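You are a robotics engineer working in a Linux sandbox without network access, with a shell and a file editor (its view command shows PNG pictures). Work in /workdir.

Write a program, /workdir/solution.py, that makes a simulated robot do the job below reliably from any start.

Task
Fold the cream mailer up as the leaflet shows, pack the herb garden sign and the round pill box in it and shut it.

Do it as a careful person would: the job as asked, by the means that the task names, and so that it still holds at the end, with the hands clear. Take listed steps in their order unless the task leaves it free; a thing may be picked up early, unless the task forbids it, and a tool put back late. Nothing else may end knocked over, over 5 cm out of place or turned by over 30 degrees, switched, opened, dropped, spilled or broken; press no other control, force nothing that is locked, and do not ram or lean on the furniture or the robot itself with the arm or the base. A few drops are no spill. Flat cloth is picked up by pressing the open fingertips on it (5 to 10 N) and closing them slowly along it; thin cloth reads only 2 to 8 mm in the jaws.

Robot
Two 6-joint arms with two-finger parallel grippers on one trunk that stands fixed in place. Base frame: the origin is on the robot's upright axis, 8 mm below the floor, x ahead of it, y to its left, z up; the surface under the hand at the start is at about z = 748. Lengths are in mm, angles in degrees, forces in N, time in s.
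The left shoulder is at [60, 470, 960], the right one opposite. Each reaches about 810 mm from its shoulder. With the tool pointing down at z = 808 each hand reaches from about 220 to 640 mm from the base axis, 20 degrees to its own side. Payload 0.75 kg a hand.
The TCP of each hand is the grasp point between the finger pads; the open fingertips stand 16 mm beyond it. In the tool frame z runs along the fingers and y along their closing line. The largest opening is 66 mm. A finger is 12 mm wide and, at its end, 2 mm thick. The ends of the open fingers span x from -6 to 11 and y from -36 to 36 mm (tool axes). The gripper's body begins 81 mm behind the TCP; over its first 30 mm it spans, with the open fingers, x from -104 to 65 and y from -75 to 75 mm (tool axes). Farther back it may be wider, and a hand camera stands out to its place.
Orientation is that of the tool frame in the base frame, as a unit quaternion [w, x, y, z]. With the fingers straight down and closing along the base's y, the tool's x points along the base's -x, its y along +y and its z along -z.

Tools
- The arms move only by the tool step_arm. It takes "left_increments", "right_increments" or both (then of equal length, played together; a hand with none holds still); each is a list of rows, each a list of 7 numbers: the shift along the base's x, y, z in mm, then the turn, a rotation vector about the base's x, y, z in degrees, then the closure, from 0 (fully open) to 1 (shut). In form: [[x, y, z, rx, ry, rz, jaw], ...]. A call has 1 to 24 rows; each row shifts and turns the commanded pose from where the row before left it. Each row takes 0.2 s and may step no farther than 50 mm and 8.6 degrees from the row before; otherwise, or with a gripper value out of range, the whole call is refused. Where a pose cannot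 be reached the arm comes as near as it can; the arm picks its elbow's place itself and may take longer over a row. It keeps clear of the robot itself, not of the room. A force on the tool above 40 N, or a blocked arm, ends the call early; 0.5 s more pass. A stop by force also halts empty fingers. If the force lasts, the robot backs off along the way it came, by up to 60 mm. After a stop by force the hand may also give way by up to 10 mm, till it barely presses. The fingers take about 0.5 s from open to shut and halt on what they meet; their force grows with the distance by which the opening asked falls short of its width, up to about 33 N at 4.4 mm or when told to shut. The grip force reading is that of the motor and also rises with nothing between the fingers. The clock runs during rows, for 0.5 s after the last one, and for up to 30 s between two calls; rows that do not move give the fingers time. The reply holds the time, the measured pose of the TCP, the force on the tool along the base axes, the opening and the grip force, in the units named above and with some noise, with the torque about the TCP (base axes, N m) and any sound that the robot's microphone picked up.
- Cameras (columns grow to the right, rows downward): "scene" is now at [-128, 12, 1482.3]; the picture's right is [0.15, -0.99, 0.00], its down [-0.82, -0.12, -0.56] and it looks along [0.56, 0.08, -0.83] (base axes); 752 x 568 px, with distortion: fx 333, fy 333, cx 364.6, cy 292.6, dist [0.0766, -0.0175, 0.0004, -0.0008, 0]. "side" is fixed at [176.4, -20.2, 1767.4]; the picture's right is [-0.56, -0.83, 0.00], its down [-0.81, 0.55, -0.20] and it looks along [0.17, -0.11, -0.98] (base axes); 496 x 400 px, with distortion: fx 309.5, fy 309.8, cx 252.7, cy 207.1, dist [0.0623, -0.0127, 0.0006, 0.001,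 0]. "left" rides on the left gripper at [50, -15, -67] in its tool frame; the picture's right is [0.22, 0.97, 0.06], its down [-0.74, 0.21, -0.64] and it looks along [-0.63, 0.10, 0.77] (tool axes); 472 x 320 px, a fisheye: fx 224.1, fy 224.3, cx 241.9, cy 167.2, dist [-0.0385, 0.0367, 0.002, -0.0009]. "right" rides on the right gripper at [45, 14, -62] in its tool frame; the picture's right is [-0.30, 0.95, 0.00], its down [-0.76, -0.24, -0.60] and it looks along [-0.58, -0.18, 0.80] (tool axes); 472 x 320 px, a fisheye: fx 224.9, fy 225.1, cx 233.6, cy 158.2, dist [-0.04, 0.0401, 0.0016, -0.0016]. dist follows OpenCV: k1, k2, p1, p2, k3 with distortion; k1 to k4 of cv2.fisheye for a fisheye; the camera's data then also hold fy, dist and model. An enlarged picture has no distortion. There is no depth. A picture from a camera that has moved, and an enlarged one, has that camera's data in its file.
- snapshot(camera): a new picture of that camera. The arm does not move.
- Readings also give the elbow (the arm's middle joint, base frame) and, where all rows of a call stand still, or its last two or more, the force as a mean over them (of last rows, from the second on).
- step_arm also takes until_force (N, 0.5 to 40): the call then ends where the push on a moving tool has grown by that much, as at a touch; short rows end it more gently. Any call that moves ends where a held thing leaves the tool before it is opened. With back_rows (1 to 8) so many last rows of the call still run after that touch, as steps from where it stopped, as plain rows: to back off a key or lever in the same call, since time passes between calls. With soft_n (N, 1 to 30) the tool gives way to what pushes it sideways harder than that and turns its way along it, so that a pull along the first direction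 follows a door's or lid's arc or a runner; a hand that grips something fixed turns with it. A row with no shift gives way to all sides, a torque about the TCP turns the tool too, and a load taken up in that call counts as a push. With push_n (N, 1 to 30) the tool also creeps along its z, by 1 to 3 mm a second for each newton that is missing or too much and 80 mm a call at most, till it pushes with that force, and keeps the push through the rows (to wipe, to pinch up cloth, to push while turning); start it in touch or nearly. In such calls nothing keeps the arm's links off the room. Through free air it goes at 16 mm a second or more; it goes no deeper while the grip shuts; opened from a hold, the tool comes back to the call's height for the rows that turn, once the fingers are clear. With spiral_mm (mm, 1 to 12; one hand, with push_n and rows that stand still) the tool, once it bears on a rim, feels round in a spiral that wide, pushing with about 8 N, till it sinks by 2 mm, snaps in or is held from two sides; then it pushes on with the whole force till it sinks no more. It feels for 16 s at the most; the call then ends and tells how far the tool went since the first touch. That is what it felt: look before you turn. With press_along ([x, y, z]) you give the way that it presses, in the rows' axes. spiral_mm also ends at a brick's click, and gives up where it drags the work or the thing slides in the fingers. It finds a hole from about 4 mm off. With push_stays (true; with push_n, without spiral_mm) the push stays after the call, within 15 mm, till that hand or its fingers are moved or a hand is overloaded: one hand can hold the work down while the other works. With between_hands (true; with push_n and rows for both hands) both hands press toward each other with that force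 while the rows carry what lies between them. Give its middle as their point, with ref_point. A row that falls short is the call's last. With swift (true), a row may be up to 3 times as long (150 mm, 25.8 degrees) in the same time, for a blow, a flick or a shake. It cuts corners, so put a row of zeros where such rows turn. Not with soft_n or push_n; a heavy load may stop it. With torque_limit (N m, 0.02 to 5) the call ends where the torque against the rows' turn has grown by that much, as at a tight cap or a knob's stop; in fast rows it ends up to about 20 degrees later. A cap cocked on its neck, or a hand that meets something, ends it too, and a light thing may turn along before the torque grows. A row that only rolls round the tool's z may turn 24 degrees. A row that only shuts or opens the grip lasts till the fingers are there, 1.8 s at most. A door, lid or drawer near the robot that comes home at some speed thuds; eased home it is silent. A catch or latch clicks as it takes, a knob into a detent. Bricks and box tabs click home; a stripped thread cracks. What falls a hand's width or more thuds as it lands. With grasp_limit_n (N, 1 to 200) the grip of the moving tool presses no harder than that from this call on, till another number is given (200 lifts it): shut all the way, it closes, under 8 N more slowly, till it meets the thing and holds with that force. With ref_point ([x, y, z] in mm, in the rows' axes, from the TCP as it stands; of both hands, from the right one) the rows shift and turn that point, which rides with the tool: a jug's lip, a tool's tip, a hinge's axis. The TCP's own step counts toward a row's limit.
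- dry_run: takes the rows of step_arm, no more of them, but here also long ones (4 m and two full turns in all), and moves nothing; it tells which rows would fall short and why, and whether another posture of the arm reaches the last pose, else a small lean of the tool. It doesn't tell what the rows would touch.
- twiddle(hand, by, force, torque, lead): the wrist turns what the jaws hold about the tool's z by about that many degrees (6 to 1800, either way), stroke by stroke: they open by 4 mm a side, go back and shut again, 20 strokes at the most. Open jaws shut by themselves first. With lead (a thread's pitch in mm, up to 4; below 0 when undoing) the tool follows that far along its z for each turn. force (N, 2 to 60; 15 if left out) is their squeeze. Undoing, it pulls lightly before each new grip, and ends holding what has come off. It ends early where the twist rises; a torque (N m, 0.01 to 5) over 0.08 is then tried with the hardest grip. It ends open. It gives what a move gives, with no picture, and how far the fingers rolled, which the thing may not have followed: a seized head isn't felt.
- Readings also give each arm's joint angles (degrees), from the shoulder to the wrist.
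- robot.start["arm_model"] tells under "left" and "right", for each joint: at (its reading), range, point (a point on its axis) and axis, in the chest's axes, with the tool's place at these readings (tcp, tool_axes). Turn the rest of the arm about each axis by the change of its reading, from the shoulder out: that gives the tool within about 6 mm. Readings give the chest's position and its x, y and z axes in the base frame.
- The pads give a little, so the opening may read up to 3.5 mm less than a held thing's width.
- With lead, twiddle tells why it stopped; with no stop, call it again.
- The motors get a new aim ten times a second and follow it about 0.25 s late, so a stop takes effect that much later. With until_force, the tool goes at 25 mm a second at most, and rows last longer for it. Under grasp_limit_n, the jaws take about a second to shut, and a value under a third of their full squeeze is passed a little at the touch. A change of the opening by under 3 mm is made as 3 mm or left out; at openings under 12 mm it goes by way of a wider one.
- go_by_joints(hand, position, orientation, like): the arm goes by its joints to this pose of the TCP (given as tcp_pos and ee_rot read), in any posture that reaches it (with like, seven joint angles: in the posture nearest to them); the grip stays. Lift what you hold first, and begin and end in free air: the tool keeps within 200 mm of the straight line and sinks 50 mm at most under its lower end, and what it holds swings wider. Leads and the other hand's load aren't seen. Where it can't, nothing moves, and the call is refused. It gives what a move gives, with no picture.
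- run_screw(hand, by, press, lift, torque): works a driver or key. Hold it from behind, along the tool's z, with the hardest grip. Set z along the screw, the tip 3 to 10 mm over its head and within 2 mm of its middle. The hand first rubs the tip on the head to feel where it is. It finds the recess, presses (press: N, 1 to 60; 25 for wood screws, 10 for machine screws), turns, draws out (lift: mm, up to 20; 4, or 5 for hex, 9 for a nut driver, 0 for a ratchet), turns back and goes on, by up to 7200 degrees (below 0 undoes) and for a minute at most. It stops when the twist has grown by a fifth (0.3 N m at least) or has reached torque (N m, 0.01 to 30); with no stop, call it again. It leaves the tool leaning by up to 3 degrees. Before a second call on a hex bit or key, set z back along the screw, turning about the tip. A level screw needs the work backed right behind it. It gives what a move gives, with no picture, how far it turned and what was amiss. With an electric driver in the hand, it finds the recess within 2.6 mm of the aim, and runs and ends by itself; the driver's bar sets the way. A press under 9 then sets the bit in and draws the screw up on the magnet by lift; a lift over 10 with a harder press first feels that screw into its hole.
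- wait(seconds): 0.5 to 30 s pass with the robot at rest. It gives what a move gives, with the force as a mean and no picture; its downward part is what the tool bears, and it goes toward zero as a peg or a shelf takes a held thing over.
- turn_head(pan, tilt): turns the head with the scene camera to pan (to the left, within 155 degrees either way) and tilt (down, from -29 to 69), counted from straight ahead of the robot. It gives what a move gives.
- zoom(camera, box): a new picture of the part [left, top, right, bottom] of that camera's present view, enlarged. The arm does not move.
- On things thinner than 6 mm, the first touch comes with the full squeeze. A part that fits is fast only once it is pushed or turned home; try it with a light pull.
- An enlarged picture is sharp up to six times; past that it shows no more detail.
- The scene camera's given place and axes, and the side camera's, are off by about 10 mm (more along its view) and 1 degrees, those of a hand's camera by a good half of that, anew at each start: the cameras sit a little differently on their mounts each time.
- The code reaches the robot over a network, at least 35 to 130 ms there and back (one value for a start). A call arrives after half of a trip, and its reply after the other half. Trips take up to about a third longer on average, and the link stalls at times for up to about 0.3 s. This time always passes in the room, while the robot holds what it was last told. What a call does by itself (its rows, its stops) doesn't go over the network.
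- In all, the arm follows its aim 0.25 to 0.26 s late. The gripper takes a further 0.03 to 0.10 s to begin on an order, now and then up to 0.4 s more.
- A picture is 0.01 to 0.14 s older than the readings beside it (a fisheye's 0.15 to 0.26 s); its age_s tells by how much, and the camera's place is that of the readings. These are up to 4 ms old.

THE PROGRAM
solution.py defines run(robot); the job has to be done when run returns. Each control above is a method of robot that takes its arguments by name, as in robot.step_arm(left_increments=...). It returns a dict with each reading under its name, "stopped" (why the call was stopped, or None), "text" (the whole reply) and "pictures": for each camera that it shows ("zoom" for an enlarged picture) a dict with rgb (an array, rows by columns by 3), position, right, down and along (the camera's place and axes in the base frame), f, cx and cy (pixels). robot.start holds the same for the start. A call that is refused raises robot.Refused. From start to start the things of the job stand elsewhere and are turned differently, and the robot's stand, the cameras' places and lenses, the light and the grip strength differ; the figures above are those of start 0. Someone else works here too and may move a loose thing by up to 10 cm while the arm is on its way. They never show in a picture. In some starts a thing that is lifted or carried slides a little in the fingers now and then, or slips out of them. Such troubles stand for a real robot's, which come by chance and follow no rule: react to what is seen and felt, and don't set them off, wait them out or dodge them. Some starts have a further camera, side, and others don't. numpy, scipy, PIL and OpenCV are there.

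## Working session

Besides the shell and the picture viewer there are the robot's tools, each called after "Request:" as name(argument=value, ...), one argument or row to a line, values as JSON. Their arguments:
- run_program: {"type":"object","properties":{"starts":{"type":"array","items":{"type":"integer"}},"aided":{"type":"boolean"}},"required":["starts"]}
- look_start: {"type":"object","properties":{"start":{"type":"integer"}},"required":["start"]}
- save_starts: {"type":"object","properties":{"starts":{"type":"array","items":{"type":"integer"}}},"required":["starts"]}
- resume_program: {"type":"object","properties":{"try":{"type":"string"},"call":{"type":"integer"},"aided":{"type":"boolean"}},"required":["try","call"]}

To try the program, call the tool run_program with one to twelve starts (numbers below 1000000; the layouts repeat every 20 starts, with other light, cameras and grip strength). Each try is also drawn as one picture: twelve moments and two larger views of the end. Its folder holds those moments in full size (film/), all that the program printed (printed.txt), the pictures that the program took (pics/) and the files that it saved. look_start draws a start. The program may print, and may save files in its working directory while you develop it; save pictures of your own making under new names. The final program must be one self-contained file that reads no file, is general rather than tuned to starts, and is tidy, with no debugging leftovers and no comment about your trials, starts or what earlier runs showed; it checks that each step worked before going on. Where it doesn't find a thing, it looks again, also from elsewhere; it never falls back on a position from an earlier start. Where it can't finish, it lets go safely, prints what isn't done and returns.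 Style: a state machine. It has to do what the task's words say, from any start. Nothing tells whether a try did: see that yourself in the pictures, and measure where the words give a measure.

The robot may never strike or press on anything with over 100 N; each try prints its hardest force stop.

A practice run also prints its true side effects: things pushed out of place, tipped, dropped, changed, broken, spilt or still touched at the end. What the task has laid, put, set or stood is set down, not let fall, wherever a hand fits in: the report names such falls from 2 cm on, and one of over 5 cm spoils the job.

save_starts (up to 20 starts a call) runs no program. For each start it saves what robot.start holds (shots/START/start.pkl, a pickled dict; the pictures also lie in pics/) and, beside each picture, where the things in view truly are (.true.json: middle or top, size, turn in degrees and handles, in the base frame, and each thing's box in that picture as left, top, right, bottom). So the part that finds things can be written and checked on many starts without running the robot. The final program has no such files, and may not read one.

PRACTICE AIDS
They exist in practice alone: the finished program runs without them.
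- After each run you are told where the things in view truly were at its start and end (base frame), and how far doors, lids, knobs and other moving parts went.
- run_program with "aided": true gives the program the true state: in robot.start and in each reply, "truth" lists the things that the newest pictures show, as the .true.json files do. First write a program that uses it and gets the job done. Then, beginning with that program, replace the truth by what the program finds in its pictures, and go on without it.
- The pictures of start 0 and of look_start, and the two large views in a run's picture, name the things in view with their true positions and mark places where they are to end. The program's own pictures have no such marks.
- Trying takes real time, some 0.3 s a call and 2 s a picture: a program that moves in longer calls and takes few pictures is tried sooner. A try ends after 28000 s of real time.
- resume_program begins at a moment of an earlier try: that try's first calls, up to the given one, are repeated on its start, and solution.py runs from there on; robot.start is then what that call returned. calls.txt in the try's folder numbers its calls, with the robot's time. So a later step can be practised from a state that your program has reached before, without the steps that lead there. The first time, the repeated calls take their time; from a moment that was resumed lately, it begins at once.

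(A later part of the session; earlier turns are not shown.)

Request:
run_program(
  starts=[126,129,131,135,136,137,138,139,144,147],
  aided=true,
)

```text
start 126: the program ran to its end; ended at 647 s after 434 calls; force stops 0; side effects: none; picture: runs/077_start126/film.png
truly, at the start (base frame, mm): cream mailer middle [364.0, 24.0, 747.0], turned -91.0 degrees; herb garden sign middle [541.0, -395.0, 753.0], turned -17.0 degrees; cream mailer inside top [368.0, 24.0, 748.0], turned -91.0 degrees; round pill box middle [308.0, 339.0, 753.0], turned 50.0 degrees; cream mailer right inner wall middle [361.0, -162.0, 747.0], turned to 0.0 degrees (shut 90.0, open 0.0); cream mailer right wall top middle [362.0, -129.0, 747.0], turned to 0.0 degrees (shut 90.0, open 0.0); cream mailer left inner wall middle [367.0, 210.0, 747.0], turned to 0.0 degrees (shut 90.0, open 0.0); cream mailer left wall top middle [366.0, 177.0, 747.0], turned to 0.0 degrees (shut 90.0, open 0.0); cream mailer right outer wall middle [362.0, -95.0, 747.0], turned to -0.0 degrees (shut 90.0, open 0.0); cream mailer left outer wall middle [366.0, 143.0, 747.0], turned to -0.0 degrees (shut 90.0, open 0.0); cream mailer right back ear middle [446.0, -86.0, 747.0], turned to 0.0 degrees (shut 90.0, open 0.0); cream mailer left front ear middle [283.0, 134.0, 747.0], turned to -0.0 degrees (shut 90.0, open 0.0); cream mailer left back ear middle [449.0, 131.0, 747.0], turned to 0.0 degrees (shut 90.0, open 0.0); cream mailer right front ear middle [279.0, -83.0, 747.0], turned to -0.0 degrees (shut 90.0, open 0.0); cream mailer right lid wing middle [530.0, -78.0, 747.0], turned to 0.0 degrees (shut 90.0, open 0.0); cream mailer left lid wing middle [533.0, 121.0,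 747.0], turned to 0.0 degrees (shut 90.0, open 0.0)
truly, at the end (base frame, mm): cream mailer middle [395.0, -36.0, 747.0], turned -90.0 degrees; herb garden sign middle [401.0, -68.0, 756.0], turned 0.0 degrees; cream mailer inside top [399.0, -36.0, 748.0], turned -90.0 degrees; round pill box middle [398.0, -4.0, 756.0], turned -37.0 degrees; cream mailer right wall top middle [394.0, -121.0, 808.0], turned to 83.0 degrees (shut 90.0, open 0.0); cream mailer right outer wall middle [394.0, -125.0, 777.0], turned to 89.6 degrees (shut 90.0, open 0.0); cream mailer right front ear middle [364.0, -121.0, 776.0], turned to 89.5 degrees (shut 90.0, open 0.0); cream mailer right inner wall middle [394.0, -118.0, 778.0], turned to 96.3 degrees (shut 90.0, open 0.0); cream mailer right lid wing middle [395.0, -113.0, 783.0], turned to 89.7 degrees (shut 90.0, open 0.0); cream mailer left wall top middle [395.0, 49.0, 808.0], turned to 80.4 degrees (shut 90.0, open 0.0); cream mailer right back ear middle [424.0, -121.0, 775.0], turned to 89.5 degrees (shut 90.0, open 0.0); cream mailer left outer wall middle [395.0, 52.0, 777.0], turned to 89.6 degrees (shut 90.0, open 0.0); cream mailer left front ear middle [364.0, 49.0, 776.0], turned to 89.5 degrees (shut 90.0, open 0.0); cream mailer left inner wall middle [395.0, 45.0, 779.0], turned to 98.9 degrees (shut 90.0, open 0.0); cream mailer left lid wing middle [396.0, 40.0, 783.0], turned to 92.0 degrees (shut 90.0, open 0.0); cream mailer left back ear middle [424.0, 49.0, 775.0], turned to 89.5 degrees (shut 90.0, open 0.0)
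truly, parts that move: cream mailer right inner wall turns from 90 (shut) to 0 (open) degrees: 0 at the start, 0 to 109.7 on the way, 96.3 at the end; cream mailer right wall top turns from 90 (shut) to 0 (open) degrees: 0 at the start, 0 to 97.9 on the way, 83 at the end; cream mailer left inner wall turns from 90 (shut) to 0 (open) degrees: 0 at the start, 0 to 110.1 on the way, 98.9 at the end; cream mailer left wall top turns from 90 (shut) to 0 (open) degrees: 0 at the start, -0.3 to 99.2 on the way, 80.4 at the end; cream mailer right outer wall turns from 90 (shut) to 0 (open) degrees: -0 at the start, -0.1 to 95.2 on the way, 89.6 at the end; cream mailer left outer wall turns from 90 (shut) to 0 (open) degrees: -0 at the start, -6.8 to 90.4 on the way, 89.6 at the end; cream mailer right back ear turns from 90 (shut) to 0 (open) degrees: 0 at the start, -10.4 to 168.9 on the way, 89.5 at the end; cream mailer left front ear turns from 90 (shut) to 0 (open) degrees: -0 at the start, -6 to 161.5 on the way, 89.5 at the end

start 129: the program ran to its end; ended at 730 s after 470 calls; force stops 0; side effects: none; picture: runs/077_start129/film.png
truly, at the start (base frame, mm): cream mailer middle [368.0, -142.0, 751.0], turned -110.0 degrees; herb garden sign middle [341.0, -405.0, 758.0], turned -99.0 degrees; cream mailer inside top [371.0, -143.0, 753.0], turned -110.0 degrees; round pill box middle [490.0, 153.0, 759.0], turned -146.0 degrees; cream mailer left front ear middle [326.0, -12.0, 751.0], turned to -0.0 degrees (shut 90.0, open 0.0); cream mailer left outer wall middle [408.0, -30.0, 751.0], turned to -0.0 degrees (shut 90.0, open 0.0); cream mailer left wall top middle [419.0, 2.0, 751.0], turned to 0.0 degrees (shut 90.0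, open 0.0); cream mailer left inner wall middle [431.0, 33.0, 751.0], turned to 0.0 degrees (shut 90.0, open 0.0); cream mailer front wall middle [288.0, -114.0, 751.0], turned to 0.0 degrees (shut 90.0, open 0.0); cream mailer left back ear middle [483.0, -68.0, 751.0], turned to 0.0 degrees (shut 90.0, open 0.0); cream mailer back wall middle [447.0, -171.0, 751.0], turned to -0.0 degrees (shut 90.0, open 0.0); cream mailer right lid wing middle [492.0, -293.0, 751.0], turned to 0.0 degrees (shut 90.0, open 0.0); cream mailer right back ear middle [409.0, -273.0, 751.0], turned to 0.0 degrees (shut 90.0, open 0.0); cream mailer right inner wall middle [304.0, -317.0, 751.0], turned to 0.0 degrees (shut 90.0, open 0.0); cream mailer right wall top middle [316.0, -286.0, 751.0], turned to 0.0 degrees (shut 90.0, open 0.0); cream mailer left lid wing middle [559.0, -106.0, 751.0], turned to 0.0 degrees (shut 90.0, open 0.0)
truly, at the end (base frame, mm): cream mailer middle [400.0, -31.0, 751.0], turned -91.0 degrees; herb garden sign middle [401.0, -65.0, 761.0], turned -1.0 degrees; cream mailer inside top [404.0, -31.0, 753.0], turned -91.0 degrees; round pill box middle [407.0, -2.0, 762.0], turned -168.0 degrees; cream mailer right wall top middle [398.0, -116.0, 812.0], turned to 92.9 degrees (shut 90.0, open 0.0); cream mailer right outer wall middle [398.0, -119.0, 782.0], turned to 89.6 degrees (shut 90.0, open 0.0); cream mailer left wall top middle [401.0, 54.0, 813.0], turned to 81.0 degrees (shut 90.0, open 0.0); cream mailer right front ear middle [368.0, -115.0, 781.0], turned to 89.5 degrees (shut 90.0, open 0.0); cream mailer right inner wall middle [399.0, -112.0, 782.0], turned to 86.4 degrees (shut 90.0, open 0.0); cream mailer right lid wing middle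 [400.0, -108.0, 788.0], turned to 90.9 degrees (shut 90.0, open 0.0); cream mailer right back ear middle [428.0, -116.0, 780.0], turned to 89.5 degrees (shut 90.0, open 0.0); cream mailer left outer wall middle [401.0, 58.0, 782.0], turned to 89.6 degrees (shut 90.0, open 0.0); cream mailer left front ear middle [371.0, 55.0, 781.0], turned to 89.5 degrees (shut 90.0, open 0.0); cream mailer left inner wall middle [401.0, 51.0, 783.0], turned to 98.3 degrees (shut 90.0, open 0.0); cream mailer left lid wing middle [402.0, 46.0, 788.0], turned to 90.7 degrees (shut 90.0, open 0.0); cream mailer left back ear middle [431.0, 54.0, 780.0], turned to 89.5 degrees (shut 90.0, open 0.0)
truly, parts that move: cream mailer left front ear turns from 90 (shut) to 0 (open) degrees: -0 at the start, -6.9 to 160.2 on the way, 89.5 at the end; cream mailer left outer wall turns from 90 (shut) to 0 (open) degrees: -0 at the start, -6 to 90.4 on the way, 89.6 at the end; cream mailer left wall top turns from 90 (shut) to 0 (open) degrees: 0 at the start, -0.3 to 99.1 on the way, 81 at the end; cream mailer left inner wall turns from 90 (shut) to 0 (open) degrees: 0 at the start, 0 to 109.7 on the way, 98.3 at the end; cream mailer front wall turns from 90 (shut) to 0 (open) degrees: 0 at the start, 0 to 141.7 on the way, 89.2 at the end; cream mailer left back ear turns from 90 (shut) to 0 (open) degrees: 0 at the start, -11.9 to 172 on the way, 89.5 at the end; cream mailer back wall turns from 90 (shut) to 0 (open) degrees: -0 at the start, -0 to 143.5 on the way, 91.2 at the end; cream mailer right lid wing turns from 90 (shut) to 0 (open) degrees: 0 at the start, -1.1 to 172 on the way, 90.9 at the end

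start 131: the program ran to its end; ended at 693 s after 460 calls; force stops 0; side effects: none; picture: runs/077_start131/film.png
truly, at the start (base frame, mm): cream mailer middle [382.0, -139.0, 750.0], turned -119.0 degrees; herb garden sign middle [352.0, -384.0, 756.0], turned -61.0 degrees; cream mailer inside top [385.0, -141.0, 752.0], turned -119.0 degrees; round pill box middle [359.0, 175.0, 758.0], turned -25.0 degrees; cream mailer left front ear middle [362.0, -4.0, 750.0], turned to -0.0 degrees (shut 90.0, open 0.0); cream mailer front wall middle [308.0, -98.0, 750.0], turned to 0.0 degrees (shut 90.0, open 0.0); cream mailer right inner wall middle [291.0, -301.0, 750.0], turned to 0.0 degrees (shut 90.0, open 0.0); cream mailer right back ear middle [401.0, -274.0, 750.0], turned to 0.0 degrees (shut 90.0, open 0.0); cream mailer right wall top middle [307.0, -272.0, 750.0], turned to 0.0 degrees (shut 90.0, open 0.0); cream mailer left outer wall middle [440.0, -35.0, 750.0], turned to -0.0 degrees (shut 90.0, open 0.0); cream mailer right outer wall middle [324.0, -243.0, 750.0], turned to -0.0 degrees (shut 90.0, open 0.0); cream mailer left wall top middle [457.0, -6.0, 750.0], turned to 0.0 degrees (shut 90.0, open 0.0); cream mailer right lid wing middle [480.0, -308.0, 750.0], turned to 0.0 degrees (shut 90.0, open 0.0); cream mailer left inner wall middle [473.0, 23.0, 750.0], turned to 0.0 degrees (shut 90.0, open 0.0); cream mailer right front ear middle [256.0, -193.0, 750.0], turned to -0.0 degrees (shut 90.0, open 0.0); cream mailer back wall middle [456.0, -180.0, 750.0], turned to -0.0 degrees (shut 90.0, open 0.0)
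truly, at the end (base frame, mm): cream mailer middle [391.0, -29.0, 750.0], turned -92.0 degrees; herb garden sign middle [393.0, -61.0, 759.0], turned -1.0 degrees; cream mailer inside top [395.0, -29.0, 752.0], turned -92.0 degrees; round pill box middle [396.0, 2.0, 761.0], turned -127.0 degrees; cream mailer right wall top middle [388.0, -114.0, 812.0], turned to 84.5 degrees (shut 90.0, open 0.0); cream mailer left wall top middle [394.0, 56.0, 812.0], turned to 81.3 degrees (shut 90.0, open 0.0); cream mailer right outer wall middle [388.0, -118.0, 781.0], turned to 89.6 degrees (shut 90.0, open 0.0); cream mailer right inner wall middle [389.0, -110.0, 782.0], turned to 94.8 degrees (shut 90.0, open 0.0); cream mailer right front ear middle [358.0, -113.0, 780.0], turned to 89.5 degrees (shut 90.0, open 0.0); cream mailer right lid wing middle [390.0, -106.0, 787.0], turned to 90.1 degrees (shut 90.0, open 0.0); cream mailer right back ear middle [418.0, -115.0, 779.0], turned to 89.5 degrees (shut 90.0, open 0.0); cream mailer left outer wall middle [394.0, 59.0, 781.0], turned to 89.6 degrees (shut 90.0, open 0.0); cream mailer left front ear middle [363.0, 57.0, 780.0], turned to 89.5 degrees (shut 90.0, open 0.0); cream mailer left inner wall middle [394.0, 52.0, 783.0], turned to 97.9 degrees (shut 90.0, open 0.0); cream mailer left lid wing middle [394.0, 47.0, 787.0], turned to 92.1 degrees (shut 90.0, open 0.0); cream mailer left back ear middle [423.0, 55.0, 779.0], turned to 89.5 degrees (shut 90.0, open 0.0)
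truly, parts that move: cream mailer left front ear turns from 90 (shut) to 0 (open) degrees: -0 at the start, -5.6 to 159.8 on the way, 89.5 at the end; cream mailer front wall turns from 90 (shut) to 0 (open) degrees: 0 at the start, 0 to 140.7 on the way, 89.2 at the end; cream mailer right inner wall turns from 90 (shut) to 0 (open) degrees: 0 at the start, 0 to 109 on the way, 94.8 at the end; cream mailer right back ear turns from 90 (shut) to 0 (open) degrees: 0 at the start, -10.7 to 169.5 on the way, 89.5 at the end; cream mailer right wall top turns from 90 (shut) to 0 (open) degrees: 0 at the start, 0 to 98.8 on the way, 84.5 at the end; cream mailer left outer wall turns from 90 (shut) to 0 (open) degrees: -0 at the start, -6.8 to 90.4 on the way, 89.6 at the end; cream mailer right outer wall turns from 90 (shut) to 0 (open) degrees: -0 at the start, -0 to 95.1 on the way, 89.6 at the end; cream mailer left wall top turns from 90 (shut) to 0 (open) degrees: 0 at the start, -0.4 to 99.2 on the way, 81.3 at the end

start 135: the program ran to its end; ended at 680 s after 460 calls; force stops 0; side effects: none; picture: runs/077_start135/film.png
truly, at the start (base frame, mm): cream mailer middle [312.0, 28.0, 737.0], turned -125.0 degrees; herb garden sign middle [345.0, -277.0, 743.0], turned -70.0 degrees; cream mailer inside top [315.0, 26.0, 739.0], turned -125.0 degrees; round pill box middle [307.0, 318.0, 744.0], turned -139.0 degrees; cream mailer right back ear middle [318.0, -109.0, 737.0], turned to 0.0 degrees (shut 90.0, open 0.0); cream mailer right lid wing middle [393.0, -149.0, 737.0], turned to 0.0 degrees (shut 90.0, open 0.0); cream mailer back wall middle [382.0, -20.0, 737.0], turned to -0.0 degrees (shut 90.0, open 0.0);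 cream mailer right outer wall middle [244.0, -70.0, 737.0], turned to -0.0 degrees (shut 90.0, open 0.0); cream mailer right wall top middle [225.0, -97.0, 737.0], turned to 0.0 degrees (shut 90.0, open 0.0); cream mailer left front ear middle [306.0, 165.0, 737.0], turned to -0.0 degrees (shut 90.0, open 0.0); cream mailer lid middle [450.0, -68.0, 737.0], turned to -0.0 degrees (shut 90.0, open 0.0); cream mailer right inner wall middle [206.0, -125.0, 737.0], turned to 0.0 degrees (shut 90.0, open 0.0); cream mailer left outer wall middle [380.0, 126.0, 737.0], turned to -0.0 degrees (shut 90.0, open 0.0); cream mailer left wall top middle [399.0, 154.0, 737.0], turned to 0.0 degrees (shut 90.0, open 0.0); cream mailer front wall middle [243.0, 76.0, 737.0], turned to 0.0 degrees (shut 90.0, open 0.0); cream mailer left inner wall middle [418.0, 181.0, 737.0], turned to 0.0 degrees (shut 90.0, open 0.0)
truly, at the end (base frame, mm): cream mailer middle [394.0, -32.0, 737.0], turned -90.0 degrees; herb garden sign middle [397.0, -63.0, 746.0], turned 0.0 degrees; round pill box middle [397.0, -2.0, 747.0], turned 138.0 degrees; cream mailer right wall top middle [393.0, -117.0, 799.0], turned to 83.6 degrees (shut 90.0, open 0.0); cream mailer right outer wall middle [393.0, -121.0, 768.0], turned to 89.6 degrees (shut 90.0, open 0.0); cream mailer left wall top middle [394.0, 53.0, 799.0], turned to 80.6 degrees (shut 90.0, open 0.0); cream mailer right front ear middle [363.0, -117.0, 767.0], turned to 89.5 degrees (shut 90.0, open 0.0); cream mailer right inner wall middle [393.0, -113.0, 769.0], turned to 95.7 degrees (shut 90.0, open 0.0); cream mailer right lid wing middle [394.0, -108.0, 773.0], turned to 91.5 degrees (shut 90.0, open 0.0); cream mailer right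 back ear middle [423.0, -117.0, 766.0], turned to 89.5 degrees (shut 90.0, open 0.0); cream mailer left outer wall middle [394.0, 56.0, 768.0], turned to 89.6 degrees (shut 90.0, open 0.0); cream mailer left front ear middle [363.0, 53.0, 767.0], turned to 89.5 degrees (shut 90.0, open 0.0); cream mailer left inner wall middle [394.0, 49.0, 769.0], turned to 98.6 degrees (shut 90.0, open 0.0); cream mailer left lid wing middle [395.0, 44.0, 773.0], turned to 92.1 degrees (shut 90.0, open 0.0); cream mailer left back ear middle [424.0, 53.0, 766.0], turned to 89.5 degrees (shut 90.0, open 0.0); cream mailer lid middle [394.0, -32.0, 796.0], turned to 91.3 degrees (shut 90.0, open 0.0)
truly, parts that move: cream mailer right back ear turns from 90 (shut) to 0 (open) degrees: 0 at the start, -10.6 to 171.5 on the way, 89.5 at the end; cream mailer right lid wing turns from 90 (shut) to 0 (open) degrees: 0 at the start, -1.7 to 172 on the way, 91.5 at the end; cream mailer back wall turns from 90 (shut) to 0 (open) degrees: -0 at the start, -0 to 142.9 on the way, 91.2 at the end; cream mailer right outer wall turns from 90 (shut) to 0 (open) degrees: -0 at the start, -0.1 to 93.3 on the way, 89.6 at the end; cream mailer right wall top turns from 90 (shut) to 0 (open) degrees: 0 at the start, -0.6 to 89.2 on the way, 83.6 at the end; cream mailer left front ear turns from 90 (shut) to 0 (open) degrees: -0 at the start, -6.1 to 161.6 on the way, 89.5 at the end; cream mailer lid turns from 90 (shut) to 0 (open) degrees: -0 at the start, -2.2 to 91.3 on the way, 91.3 at the end; cream mailer right inner wall turns from 90 (shut) to 0 (open) degrees: 0 at the start, 0 to 110.9 on the way, 95.7 at the end

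start 136: the program ran to its end; ended at 815 s after 516 calls; force stops 0; side effects: none; picture: runs/077_start136/film.png
truly, at the start (base frame, mm): cream mailer middle [374.0, 13.0, 750.0], turned -116.0 degrees; herb garden sign middle [459.0, -272.0, 757.0], turned -152.0 degrees; cream mailer inside top [377.0, 11.0, 752.0], turned -116.0 degrees; round pill box middle [418.0, 285.0, 758.0], turned 3.0 degrees; cream mailer left front ear middle [345.0, 147.0, 750.0], turned to -0.0 degrees (shut 90.0, open 0.0); cream mailer left wall top middle [439.0, 151.0, 750.0], turned to 0.0 degrees (shut 90.0, open 0.0); cream mailer left inner wall middle [454.0, 181.0, 750.0], turned to 0.0 degrees (shut 90.0, open 0.0); cream mailer left outer wall middle [425.0, 120.0, 750.0], turned to -0.0 degrees (shut 90.0, open 0.0); cream mailer right back ear middle [402.0, -121.0, 750.0], turned to 0.0 degrees (shut 90.0, open 0.0); cream mailer right inner wall middle [293.0, -155.0, 750.0], turned to 0.0 degrees (shut 90.0, open 0.0); cream mailer right wall top middle [308.0, -125.0, 750.0], turned to 0.0 degrees (shut 90.0, open 0.0); cream mailer right outer wall middle [322.0, -95.0, 750.0], turned to -0.0 degrees (shut 90.0, open 0.0); cream mailer right lid wing middle [482.0, -149.0, 750.0], turned to 0.0 degrees (shut 90.0, open 0.0); cream mailer front wall middle [298.0, 49.0, 750.0], turned to 0.0 degrees (shut 90.0, open 0.0); cream mailer left back ear middle [495.0, 75.0, 750.0], turned to 0.0 degrees (shut 90.0, open 0.0); cream mailer back wall middle [450.0, -24.0, 750.0], turned to -0.0 degrees (shut 90.0, open 0.0)
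truly, at the end (base frame, mm): cream mailer middle [401.0, -24.0, 750.0], turned -92.0 degrees; herb garden sign middle [402.0, -54.0, 760.0], turned -1.0 degrees; cream mailer inside top [405.0, -24.0, 752.0], turned -92.0 degrees; round pill box middle [401.0, 9.0, 761.0], turned -79.0 degrees; cream mailer right wall top middle [399.0, -109.0, 812.0], turned to 81.1 degrees (shut 90.0, open 0.0); cream mailer left wall top middle [404.0, 61.0, 812.0], turned to 80.6 degrees (shut 90.0, open 0.0); cream mailer right outer wall middle [399.0, -113.0, 781.0], turned to 89.6 degrees (shut 90.0, open 0.0); cream mailer right front ear middle [368.0, -108.0, 780.0], turned to 89.5 degrees (shut 90.0, open 0.0); cream mailer right inner wall middle [399.0, -105.0, 782.0], turned to 98.1 degrees (shut 90.0, open 0.0); cream mailer right lid wing middle [400.0, -101.0, 787.0], turned to 90.4 degrees (shut 90.0, open 0.0); cream mailer right back ear middle [428.0, -110.0, 779.0], turned to 89.5 degrees (shut 90.0, open 0.0); cream mailer left outer wall middle [404.0, 64.0, 781.0], turned to 89.6 degrees (shut 90.0, open 0.0); cream mailer left front ear middle [374.0, 62.0, 780.0], turned to 89.5 degrees (shut 90.0, open 0.0); cream mailer left inner wall middle [404.0, 57.0, 782.0], turned to 98.6 degrees (shut 90.0, open 0.0); cream mailer left lid wing middle [405.0, 53.0, 787.0], turned to 90.4 degrees (shut 90.0, open 0.0); cream mailer left back ear middle [434.0, 60.0, 779.0], turned to 89.5 degrees (shut 90.0, open 0.0)
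truly, parts that move: cream mailer left front ear turns from 90 (shut) to 0 (open) degrees: -0 at the start, -5.8 to 162.8 on the way, 89.5 at the end; cream mailer left wall top turns from 90 (shut) to 0 (open) degrees: 0 at the start, -0.3 to 99.7 on the way, 80.6 at the end; cream mailer left inner wall turns from 90 (shut) to 0 (open) degrees: 0 at the start, 0 to 110.1 on the way, 98.6 at the end; cream mailer left outer wall turns from 90 (shut) to 0 (open) degrees: -0 at the start, -5 to 90.4 on the way, 89.6 at the end; cream mailer right back ear turns from 90 (shut) to 0 (open) degrees: 0 at the start, -10.3 to 167.9 on the way, 89.5 at the end; cream mailer right inner wall turns from 90 (shut) to 0 (open) degrees: 0 at the start, 0 to 110.5 on the way, 98.1 at the end; cream mailer right wall top turns from 90 (shut) to 0 (open) degrees: 0 at the start, 0 to 100 on the way, 81.1 at the end; cream mailer right outer wall turns from 90 (shut) to 0 (open) degrees: -0 at the start, -0 to 93.7 on the way, 89.6 at the end

start 137: the program ran to its end; ended at 646 s after 437 calls; force stops 0; side effects: none; picture: runs/077_start137/film.png
truly, at the start (base frame, mm): cream mailer middle [383.0, -79.0, 746.0], turned -110.0 degrees; herb garden sign middle [389.0, 247.0, 753.0], turned 40.0 degrees; cream mailer inside top [387.0, -80.0, 748.0], turned -110.0 degrees; round pill box middle [481.0, -340.0, 753.0], turned -87.0 degrees; cream mailer left front ear middle [344.0, 52.0, 746.0], turned to -0.0 degrees (shut 90.0, open 0.0); cream mailer left wall top middle [437.0, 64.0, 746.0], turned to 0.0 degrees (shut 90.0, open 0.0); cream mailer right back ear middle [423.0, -210.0, 746.0], turned to 0.0 degrees (shut 90.0, open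 0.0); cream mailer left outer wall middle [425.0, 33.0, 746.0], turned to -0.0 degrees (shut 90.0, open 0.0); cream mailer left inner wall middle [449.0, 95.0, 746.0], turned to 0.0 degrees (shut 90.0, open 0.0); cream mailer right wall top middle [330.0, -222.0, 746.0], turned to 0.0 degrees (shut 90.0, open 0.0); cream mailer right inner wall middle [318.0, -253.0, 746.0], turned to 0.0 degrees (shut 90.0, open 0.0); cream mailer right outer wall middle [342.0, -190.0, 746.0], turned to -0.0 degrees (shut 90.0, open 0.0); cream mailer right lid wing middle [506.0, -231.0, 746.0], turned to 0.0 degrees (shut 90.0, open 0.0); cream mailer front wall middle [305.0, -49.0, 746.0], turned to 0.0 degrees (shut 90.0, open 0.0); cream mailer back wall middle [463.0, -109.0, 746.0], turned to -0.0 degrees (shut 90.0, open 0.0); cream mailer left back ear middle [499.0, -6.0, 746.0], turned to 0.0 degrees (shut 90.0, open 0.0)
truly, at the end (base frame, mm): cream mailer middle [398.0, -36.0, 746.0], turned -92.0 degrees; herb garden sign middle [406.0, -3.0, 756.0], turned -3.0 degrees; cream mailer inside top [402.0, -36.0, 748.0], turned -92.0 degrees; round pill box middle [402.0, -66.0, 756.0], turned -10.0 degrees; cream mailer right wall top middle [394.0, -121.0, 807.0], turned to 87.5 degrees (shut 90.0, open 0.0); cream mailer left wall top middle [401.0, 50.0, 808.0], turned to 80.1 degrees (shut 90.0, open 0.0); cream mailer right outer wall middle [394.0, -124.0, 777.0], turned to 89.5 degrees (shut 90.0, open 0.0); cream mailer right inner wall middle [394.0, -117.0, 778.0], turned to 91.8 degrees (shut 90.0, open 0.0); cream mailer right front ear middle [364.0, -119.0, 776.0], turned to 89.5 degrees (shut 90.0, open 0.0); cream mailer right lid wing middle [395.0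, -112.0, 782.0], turned to 91.4 degrees (shut 90.0, open 0.0); cream mailer left outer wall middle [401.0, 53.0, 777.0], turned to 89.6 degrees (shut 90.0, open 0.0); cream mailer left front ear middle [371.0, 51.0, 776.0], turned to 89.5 degrees (shut 90.0, open 0.0); cream mailer left inner wall middle [401.0, 46.0, 778.0], turned to 99.1 degrees (shut 90.0, open 0.0); cream mailer left lid wing middle [402.0, 41.0, 783.0], turned to 91.5 degrees (shut 90.0, open 0.0); cream mailer left back ear middle [431.0, 48.0, 775.0], turned to 89.5 degrees (shut 90.0, open 0.0); cream mailer lid middle [398.0, -36.0, 805.0], turned to 91.3 degrees (shut 90.0, open 0.0)
truly, parts that move: cream mailer left front ear turns from 90 (shut) to 0 (open) degrees: -0 at the start, -4.9 to 162.1 on the way, 89.5 at the end; cream mailer left wall top turns from 90 (shut) to 0 (open) degrees: 0 at the start, -0.4 to 100.5 on the way, 80.1 at the end; cream mailer right back ear turns from 90 (shut) to 0 (open) degrees: 0 at the start, -9.9 to 166.4 on the way, 89.5 at the end; cream mailer left outer wall turns from 90 (shut) to 0 (open) degrees: -0 at the start, -5.5 to 90.4 on the way, 89.6 at the end; cream mailer left inner wall turns from 90 (shut) to 0 (open) degrees: 0 at the start, 0 to 110 on the way, 99.1 at the end; cream mailer right wall top turns from 90 (shut) to 0 (open) degrees: 0 at the start, 0 to 98.7 on the way, 87.5 at the end; cream mailer right inner wall turns from 90 (shut) to 0 (open) degrees: 0 at the start, 0 to 110 on the way, 91.8 at the end; cream mailer right outer wall turns from 90 (shut) to 0 (open) degrees: -0 at the start, -0 to 94.4 on the way, 89.5 at the end

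start 138: the program ran to its end; ended at 707 s after 460 calls; force stops 0; side effects: none; picture: runs/077_start138/film.png
truly, at the start (base frame, mm): cream mailer middle [324.0, 131.0, 735.0], turned -40.0 degrees; herb garden sign middle [312.0, -209.0, 742.0], turned 13.0 degrees; cream mailer inside top [326.0, 134.0, 736.0], turned -40.0 degrees; round pill box middle [326.0, 382.0, 742.0], turned -167.0 degrees; cream mailer right front ear middle [354.0, -2.0, 735.0], turned to -0.0 degrees (shut 90.0, open 0.0); cream mailer right outer wall middle [415.0, 55.0, 735.0], turned to -0.0 degrees (shut 90.0, open 0.0); cream mailer front wall middle [270.0, 66.0, 735.0], turned to 0.0 degrees (shut 90.0, open 0.0); cream mailer right wall top middle [441.0, 33.0, 735.0], turned to 0.0 degrees (shut 90.0, open 0.0); cream mailer right inner wall middle [467.0, 12.0, 735.0], turned to 0.0 degrees (shut 90.0, open 0.0); cream mailer right back ear middle [460.0, 125.0, 735.0], turned to 0.0 degrees (shut 90.0, open 0.0); cream mailer tuck flap middle [481.0, 321.0, 735.0], turned to -0.0 degrees (shut 90.0, open 0.0); cream mailer back wall middle [378.0, 196.0, 735.0], turned to -0.0 degrees (shut 90.0, open 0.0); cream mailer lid middle [431.0, 260.0, 735.0], turned to -0.0 degrees (shut 90.0, open 0.0); cream mailer left front ear middle [187.0, 137.0, 735.0], turned to -0.0 degrees (shut 90.0, open 0.0); cream mailer left lid wing middle [355.0, 324.0, 735.0], turned to 0.0 degrees (shut 90.0, open 0.0); cream mailer left outer wall middle [232.0, 207.0, 735.0], turned to -0.0 degrees (shut 90.0, open 0.0)
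truly, at the end (base frame, mm): cream mailer middle [409.0, -31.0, 735.0], turned -92.0 degrees; herb garden sign middle [415.0, -66.0, 745.0], turned 177.0 degrees; round pill box middle [422.0, -5.0, 745.0], turned 114.0 degrees; cream mailer right wall top middle [406.0, -116.0, 796.0], turned to 86.9 degrees (shut 90.0, open 0.0); cream mailer left wall top middle [411.0, 54.0, 796.0], turned to 80.4 degrees (shut 90.0, open 0.0); cream mailer right outer wall middle [406.0, -119.0, 765.0], turned to 89.6 degrees (shut 90.0, open 0.0); cream mailer right front ear middle [376.0, -115.0, 764.0], turned to 89.5 degrees (shut 90.0, open 0.0); cream mailer right inner wall middle [407.0, -112.0, 766.0], turned to 92.4 degrees (shut 90.0, open 0.0); cream mailer left outer wall middle [411.0, 58.0, 765.0], turned to 89.6 degrees (shut 90.0, open 0.0); cream mailer right lid wing middle [408.0, -107.0, 771.0], turned to 91.6 degrees (shut 90.0, open 0.0); cream mailer left front ear middle [381.0, 55.0, 764.0], turned to 89.5 degrees (shut 90.0, open 0.0); cream mailer right back ear middle [436.0, -117.0, 763.0], turned to 89.5 degrees (shut 90.0, open 0.0); cream mailer left inner wall middle [411.0, 50.0, 767.0], turned to 98.8 degrees (shut 90.0, open 0.0); cream mailer left lid wing middle [412.0, 46.0, 771.0], turned to 90.2 degrees (shut 90.0, open 0.0); cream mailer left back ear middle [441.0, 53.0, 763.0], turned to 89.5 degrees (shut 90.0, open 0.0); cream mailer lid middle [409.0, -31.0, 793.0], turned to 91.3 degrees (shut 90.0, open 0.0)
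truly, parts that move: cream mailer right front ear turns from 90 (shut) to 0 (open) degrees: -0 at the start, -7 to 164.9 on the way, 89.5 at the end; cream mailer right outer wall turns from 90 (shut) to 0 (open) degrees: -0 at the start, -0 to 94.4 on the way, 89.6 at the end; cream mailer front wall turns from 90 (shut) to 0 (open) degrees: 0 at the start, 0 to 141.8 on the way, 89.2 at the end; cream mailer right wall top turns from 90 (shut) to 0 (open) degrees: 0 at the start, -0.3 to 97.8 on the way, 86.9 at the end; cream mailer right inner wall turns from 90 (shut) to 0 (open) degrees: 0 at the start, 0 to 110.5 on the way, 92.4 at the end; cream mailer right back ear turns from 90 (shut) to 0 (open) degrees: 0 at the start, -11.4 to 166.4 on the way, 89.5 at the end; cream mailer tuck flap turns from 90 (shut) to 0 (open) degrees: -0 at the start, -0 to 119.7 on the way, 88.2 at the end; cream mailer back wall turns from 90 (shut) to 0 (open) degrees: -0 at the start, -0 to 143.3 on the way, 91.2 at the end

start 139: the program ran to its end; ended at 680 s after 464 calls; force stops 0; side effects: none; picture: runs/077_start139/film.png
truly, at the start (base frame, mm): cream mailer middle [261.0, -113.0, 732.0], turned -94.0 degrees; herb garden sign middle [289.0, -440.0, 738.0], turned 104.0 degrees; cream mailer inside top [265.0, -113.0, 734.0], turned -94.0 degrees; round pill box middle [362.0, 179.0, 739.0], turned -169.0 degrees; cream mailer left outer wall middle [269.0, 6.0, 732.0], turned to -0.0 degrees (shut 90.0, open 0.0); cream mailer left wall top middle [271.0, 40.0, 732.0], turned to 0.0 degrees (shut 90.0, open 0.0); cream mailer left back ear middle [351.0, -10.0, 732.0], turned to 0.0 degrees (shut 90.0, open 0.0); cream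 mailer left inner wall middle [273.0, 73.0, 732.0], turned to 0.0 degrees (shut 90.0, open 0.0); cream mailer left front ear middle [185.0, 1.0, 732.0], turned to -0.0 degrees (shut 90.0, open 0.0); cream mailer back wall middle [345.0, -119.0, 732.0], turned to -0.0 degrees (shut 90.0, open 0.0); cream mailer front wall middle [177.0, -107.0, 732.0], turned to -0.0 degrees (shut 90.0, open 0.0); cream mailer left lid wing middle [435.0, -25.0, 732.0], turned to 0.0 degrees (shut 90.0, open 0.0); cream mailer lid middle [428.0, -124.0, 732.0], turned to -0.0 degrees (shut 90.0, open 0.0); cream mailer right back ear middle [336.0, -227.0, 732.0], turned to 0.0 degrees (shut 90.0, open 0.0); cream mailer right outer wall middle [252.0, -232.0, 732.0], turned to -0.0 degrees (shut 90.0, open 0.0); cream mailer right front ear middle [170.0, -216.0, 732.0], turned to -0.0 degrees (shut 90.0, open 0.0)
truly, at the end (base frame, mm): cream mailer middle [398.0, -31.0, 732.0], turned -93.0 degrees; herb garden sign middle [402.0, -64.0, 741.0], turned 179.0 degrees; cream mailer right wall top middle [394.0, -116.0, 793.0], turned to 90.8 degrees (shut 90.0, open 0.0); cream mailer right outer wall middle [394.0, -120.0, 763.0], turned to 89.5 degrees (shut 90.0, open 0.0); cream mailer left wall top middle [402.0, 54.0, 794.0], turned to 80.5 degrees (shut 90.0, open 0.0); cream mailer right front ear middle [363.0, -115.0, 762.0], turned to 89.5 degrees (shut 90.0, open 0.0); cream mailer right inner wall middle [394.0, -112.0, 763.0], turned to 88.6 degrees (shut 90.0, open 0.0); cream mailer right lid wing middle [395.0, -108.0, 768.0], turned to 90.0 degrees (shut 90.0, open 0.0); cream mailer right back ear middle [423.0, -117.0, 761.0], turned to 89.5 degrees (shut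 90.0, open 0.0); cream mailer left outer wall middle [402.0, 57.0, 763.0], turned to 89.6 degrees (shut 90.0, open 0.0); cream mailer left front ear middle [371.0, 55.0, 762.0], turned to 89.5 degrees (shut 90.0, open 0.0); cream mailer left inner wall middle [401.0, 50.0, 764.0], turned to 98.8 degrees (shut 90.0, open 0.0); cream mailer left lid wing middle [402.0, 45.0, 768.0], turned to 91.4 degrees (shut 90.0, open 0.0); cream mailer left back ear middle [431.0, 53.0, 761.0], turned to 89.5 degrees (shut 90.0, open 0.0); cream mailer lid middle [398.0, -31.0, 791.0], turned to 91.3 degrees (shut 90.0, open 0.0); cream mailer tuck flap middle [346.0, -29.0, 761.0], turned to 88.2 degrees (shut 90.0, open 0.0)
truly, parts that move: cream mailer left outer wall turns from 90 (shut) to 0 (open) degrees: -0 at the start, -2.4 to 90.4 on the way, 89.6 at the end; cream mailer left wall top turns from 90 (shut) to 0 (open) degrees: 0 at the start, -0.3 to 98.8 on the way, 80.5 at the end; cream mailer left back ear turns from 90 (shut) to 0 (open) degrees: 0 at the start, -10.5 to 169.9 on the way, 89.5 at the end; cream mailer left inner wall turns from 90 (shut) to 0 (open) degrees: 0 at the start, 0 to 110.2 on the way, 98.8 at the end; cream mailer left front ear turns from 90 (shut) to 0 (open) degrees: -0 at the start, -5.7 to 163.7 on the way, 89.5 at the end; cream mailer back wall turns from 90 (shut) to 0 (open) degrees: -0 at the start, -0 to 142.9 on the way, 91.2 at the end; cream mailer front wall turns from 90 (shut) to 0 (open) degrees: -0 at the start, -0 to 140.9 on the way, 89.2 at the end; cream mailer left lid wing turns from 90 (shut) to 0 (open) degrees: 0 at the start, 0 to 172 on the way, 91.4 at the end

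start 144: the program ran to its end; ended at 705 s after 447 calls; force stops 0; side effects: none; picture: runs/077_start144/film.png
truly, at the start (base frame, mm): cream mailer middle [295.0, -36.0, 746.0], turned -76.0 degrees; herb garden sign middle [317.0, -338.0, 753.0], turned -151.0 degrees; cream mailer inside top [299.0, -35.0, 748.0], turned -76.0 degrees; round pill box middle [447.0, 217.0, 753.0], turned 14.0 degrees; cream mailer right wall top middle [331.0, -184.0, 746.0], turned to 0.0 degrees (shut 90.0, open 0.0); cream mailer right inner wall middle [339.0, -217.0, 746.0], turned to 0.0 degrees (shut 90.0, open 0.0); cream mailer right outer wall middle [323.0, -152.0, 746.0], turned to -0.0 degrees (shut 90.0, open 0.0); cream mailer right back ear middle [402.0, -122.0, 746.0], turned to 0.0 degrees (shut 90.0, open 0.0); cream mailer right front ear middle [240.0, -161.0, 746.0], turned to -0.0 degrees (shut 90.0, open 0.0); cream mailer right lid wing middle [482.0, -93.0, 746.0], turned to 0.0 degrees (shut 90.0, open 0.0); cream mailer back wall middle [377.0, -16.0, 746.0], turned to -0.0 degrees (shut 90.0, open 0.0); cream mailer left outer wall middle [267.0, 80.0, 746.0], turned to -0.0 degrees (shut 90.0, open 0.0); cream mailer left wall top middle [259.0, 113.0, 746.0], turned to 0.0 degrees (shut 90.0, open 0.0); cream mailer left inner wall middle [251.0, 145.0, 746.0], turned to 0.0 degrees (shut 90.0, open 0.0); cream mailer left back ear middle [350.0, 89.0, 746.0], turned to 0.0 degrees (shut 90.0, open 0.0); cream mailer left front ear middle [189.0, 50.0, 746.0], turned to -0.0 degrees (shut 90.0, open 0.0)
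truly, at the end (base frame, mm): cream mailer middle [393.0, -25.0, 746.0], turned -92.0 degrees; herb garden sign middle [395.0, -60.0, 756.0], turned -1.0 degrees; cream mailer inside top [397.0, -25.0, 748.0], turned -92.0 degrees; round pill box middle [400.0, 6.0, 756.0], turned -88.0 degrees; cream mailer right wall top middle [389.0, -110.0, 807.0], turned to 87.3 degrees (shut 90.0, open 0.0); cream mailer left wall top middle [396.0, 60.0, 808.0], turned to 81.0 degrees (shut 90.0, open 0.0); cream mailer right outer wall middle [389.0, -114.0, 777.0], turned to 89.6 degrees (shut 90.0, open 0.0); cream mailer left outer wall middle [396.0, 63.0, 777.0], turned to 89.6 degrees (shut 90.0, open 0.0); cream mailer right front ear middle [359.0, -109.0, 776.0], turned to 89.5 degrees (shut 90.0, open 0.0); cream mailer right inner wall middle [390.0, -107.0, 778.0], turned to 92.0 degrees (shut 90.0, open 0.0); cream mailer right lid wing middle [391.0, -102.0, 783.0], turned to 91.0 degrees (shut 90.0, open 0.0); cream mailer left front ear middle [365.0, 61.0, 776.0], turned to 89.5 degrees (shut 90.0, open 0.0); cream mailer right back ear middle [419.0, -112.0, 775.0], turned to 89.5 degrees (shut 90.0, open 0.0); cream mailer left inner wall middle [396.0, 56.0, 778.0], turned to 98.2 degrees (shut 90.0, open 0.0); cream mailer left lid wing middle [397.0, 51.0, 783.0], turned to 91.0 degrees (shut 90.0, open 0.0); cream mailer left back ear middle [426.0, 59.0, 775.0], turned to 89.5 degrees (shut 90.0, open 0.0)
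truly, parts that move: cream mailer right wall top turns from 90 (shut) to 0 (open) degrees: 0 at the start, 0 to 99.8 on the way, 87.3 at the end; cream mailer right inner wall turns from 90 (shut) to 0 (open) degrees: 0 at the start, -0.1 to 108.3 on the way, 92 at the end; cream mailer right outer wall turns from 90 (shut) to 0 (open) degrees: -0 at the start, -0 to 94.4 on the way, 89.6 at the end; cream mailer right back ear turns from 90 (shut) to 0 (open) degrees: 0 at the start, -11.3 to 168.7 on the way, 89.5 at the end; cream mailer right front ear turns from 90 (shut) to 0 (open) degrees: -0 at the start, -7.2 to 163.9 on the way, 89.5 at the end; cream mailer right lid wing turns from 90 (shut) to 0 (open) degrees: 0 at the start, -2.8 to 172 on the way, 91 at the end; cream mailer back wall turns from 90 (shut) to 0 (open) degrees: -0 at the start, -0 to 143.3 on the way, 91.2 at the end; cream mailer left outer wall turns from 90 (shut) to 0 (open) degrees: -0 at the start, -1.9 to 90.4 on the way, 89.6 at the end

start 147: the program ran to its end; ended at 697 s after 462 calls; force stops 0; side effects: none; picture: runs/077_start147/film.png
truly, at the start (base frame, mm): cream mailer middle [231.0, -102.0, 739.0], turned -90.0 degrees; herb garden sign middle [241.0, -360.0, 745.0], turned 136.0 degrees; cream mailer inside top [235.0, -102.0, 740.0], turned -90.0 degrees; round pill box middle [318.0, 206.0, 746.0], turned 26.0 degrees; cream mailer left back ear middle [314.0, 6.0, 739.0], turned to 0.0 degrees (shut 90.0, open 0.0); cream mailer left outer wall middle [231.0, 17.0, 739.0], turned to -0.0 degrees (shut 90.0, open 0.0); cream mailer left wall top middle [231.0, 50.0, 739.0], turned to 0.0 degrees (shut 90.0, open 0.0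); cream mailer back wall middle [316.0, -102.0, 739.0], turned to -0.0 degrees (shut 90.0, open 0.0); cream mailer left inner wall middle [231.0, 84.0, 739.0], turned to 0.0 degrees (shut 90.0, open 0.0); cream mailer left lid wing middle [399.0, -3.0, 739.0], turned to 0.0 degrees (shut 90.0, open 0.0); cream mailer left front ear middle [148.0, 6.0, 739.0], turned to -0.0 degrees (shut 90.0, open 0.0); cream mailer lid middle [399.0, -102.0, 739.0], turned to -0.0 degrees (shut 90.0, open 0.0); cream mailer front wall middle [147.0, -103.0, 739.0], turned to -0.0 degrees (shut 90.0, open 0.0); cream mailer right back ear middle [315.0, -211.0, 739.0], turned to 0.0 degrees (shut 90.0, open 0.0); cream mailer right lid wing middle [399.0, -202.0, 739.0], turned to 0.0 degrees (shut 90.0, open 0.0); cream mailer right outer wall middle [232.0, -221.0, 739.0], turned to -0.0 degrees (shut 90.0, open 0.0)
truly, at the end (base frame, mm): cream mailer middle [383.0, -30.0, 739.0], turned -92.0 degrees; herb garden sign middle [387.0, -61.0, 748.0], turned -2.0 degrees; cream mailer inside top [387.0, -30.0, 740.0], turned -92.0 degrees; round pill box middle [389.0, 2.0, 749.0], turned -52.0 degrees; cream mailer right wall top middle [380.0, -115.0, 800.0], turned to 86.2 degrees (shut 90.0, open 0.0); cream mailer left wall top middle [387.0, 55.0, 801.0], turned to 80.0 degrees (shut 90.0, open 0.0); cream mailer right outer wall middle [380.0, -118.0, 770.0], turned to 89.6 degrees (shut 90.0, open 0.0); cream mailer right inner wall middle [380.0, -111.0, 770.0], turned to 93.1 degrees (shut 90.0, open 0.0); cream mailer right back ear middle [409.0, -116.0, 768.0], turned to 89.5 degrees (shut 90.0, open 0.0); cream mailer right lid wing middle [381.0, -107.0, 775.0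], turned to 90.2 degrees (shut 90.0, open 0.0); cream mailer right front ear middle [349.0, -114.0, 768.0], turned to 89.5 degrees (shut 90.0, open 0.0); cream mailer left outer wall middle [387.0, 58.0, 770.0], turned to 89.6 degrees (shut 90.0, open 0.0); cream mailer left front ear middle [356.0, 56.0, 768.0], turned to 89.5 degrees (shut 90.0, open 0.0); cream mailer left inner wall middle [387.0, 51.0, 771.0], turned to 99.2 degrees (shut 90.0, open 0.0); cream mailer left lid wing middle [387.0, 47.0, 775.0], turned to 90.1 degrees (shut 90.0, open 0.0); cream mailer left back ear middle [416.0, 54.0, 768.0], turned to 89.5 degrees (shut 90.0, open 0.0)
truly, parts that move: cream mailer left back ear turns from 90 (shut) to 0 (open) degrees: 0 at the start, -9.5 to 171.7 on the way, 89.5 at the end; cream mailer left outer wall turns from 90 (shut) to 0 (open) degrees: -0 at the start, -1.7 to 90.4 on the way, 89.6 at the end; cream mailer left wall top turns from 90 (shut) to 0 (open) degrees: 0 at the start, -0.3 to 99.7 on the way, 80 at the end; cream mailer back wall turns from 90 (shut) to 0 (open) degrees: -0 at the start, -0 to 142.5 on the way, 91.2 at the end; cream mailer left inner wall turns from 90 (shut) to 0 (open) degrees: 0 at the start, 0 to 110.2 on the way, 99.2 at the end; cream mailer left lid wing turns from 90 (shut) to 0 (open) degrees: 0 at the start, 0 to 172 on the way, 90.1 at the end; cream mailer left front ear turns from 90 (shut) to 0 (open) degrees: -0 at the start, -6.2 to 160.7 on the way, 89.5 at the end; cream mailer lid turns from 90 (shut) to 0 (open) degrees: -0 at the start, -2.6 to 91.3 on the way, 91.3 at the end
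```

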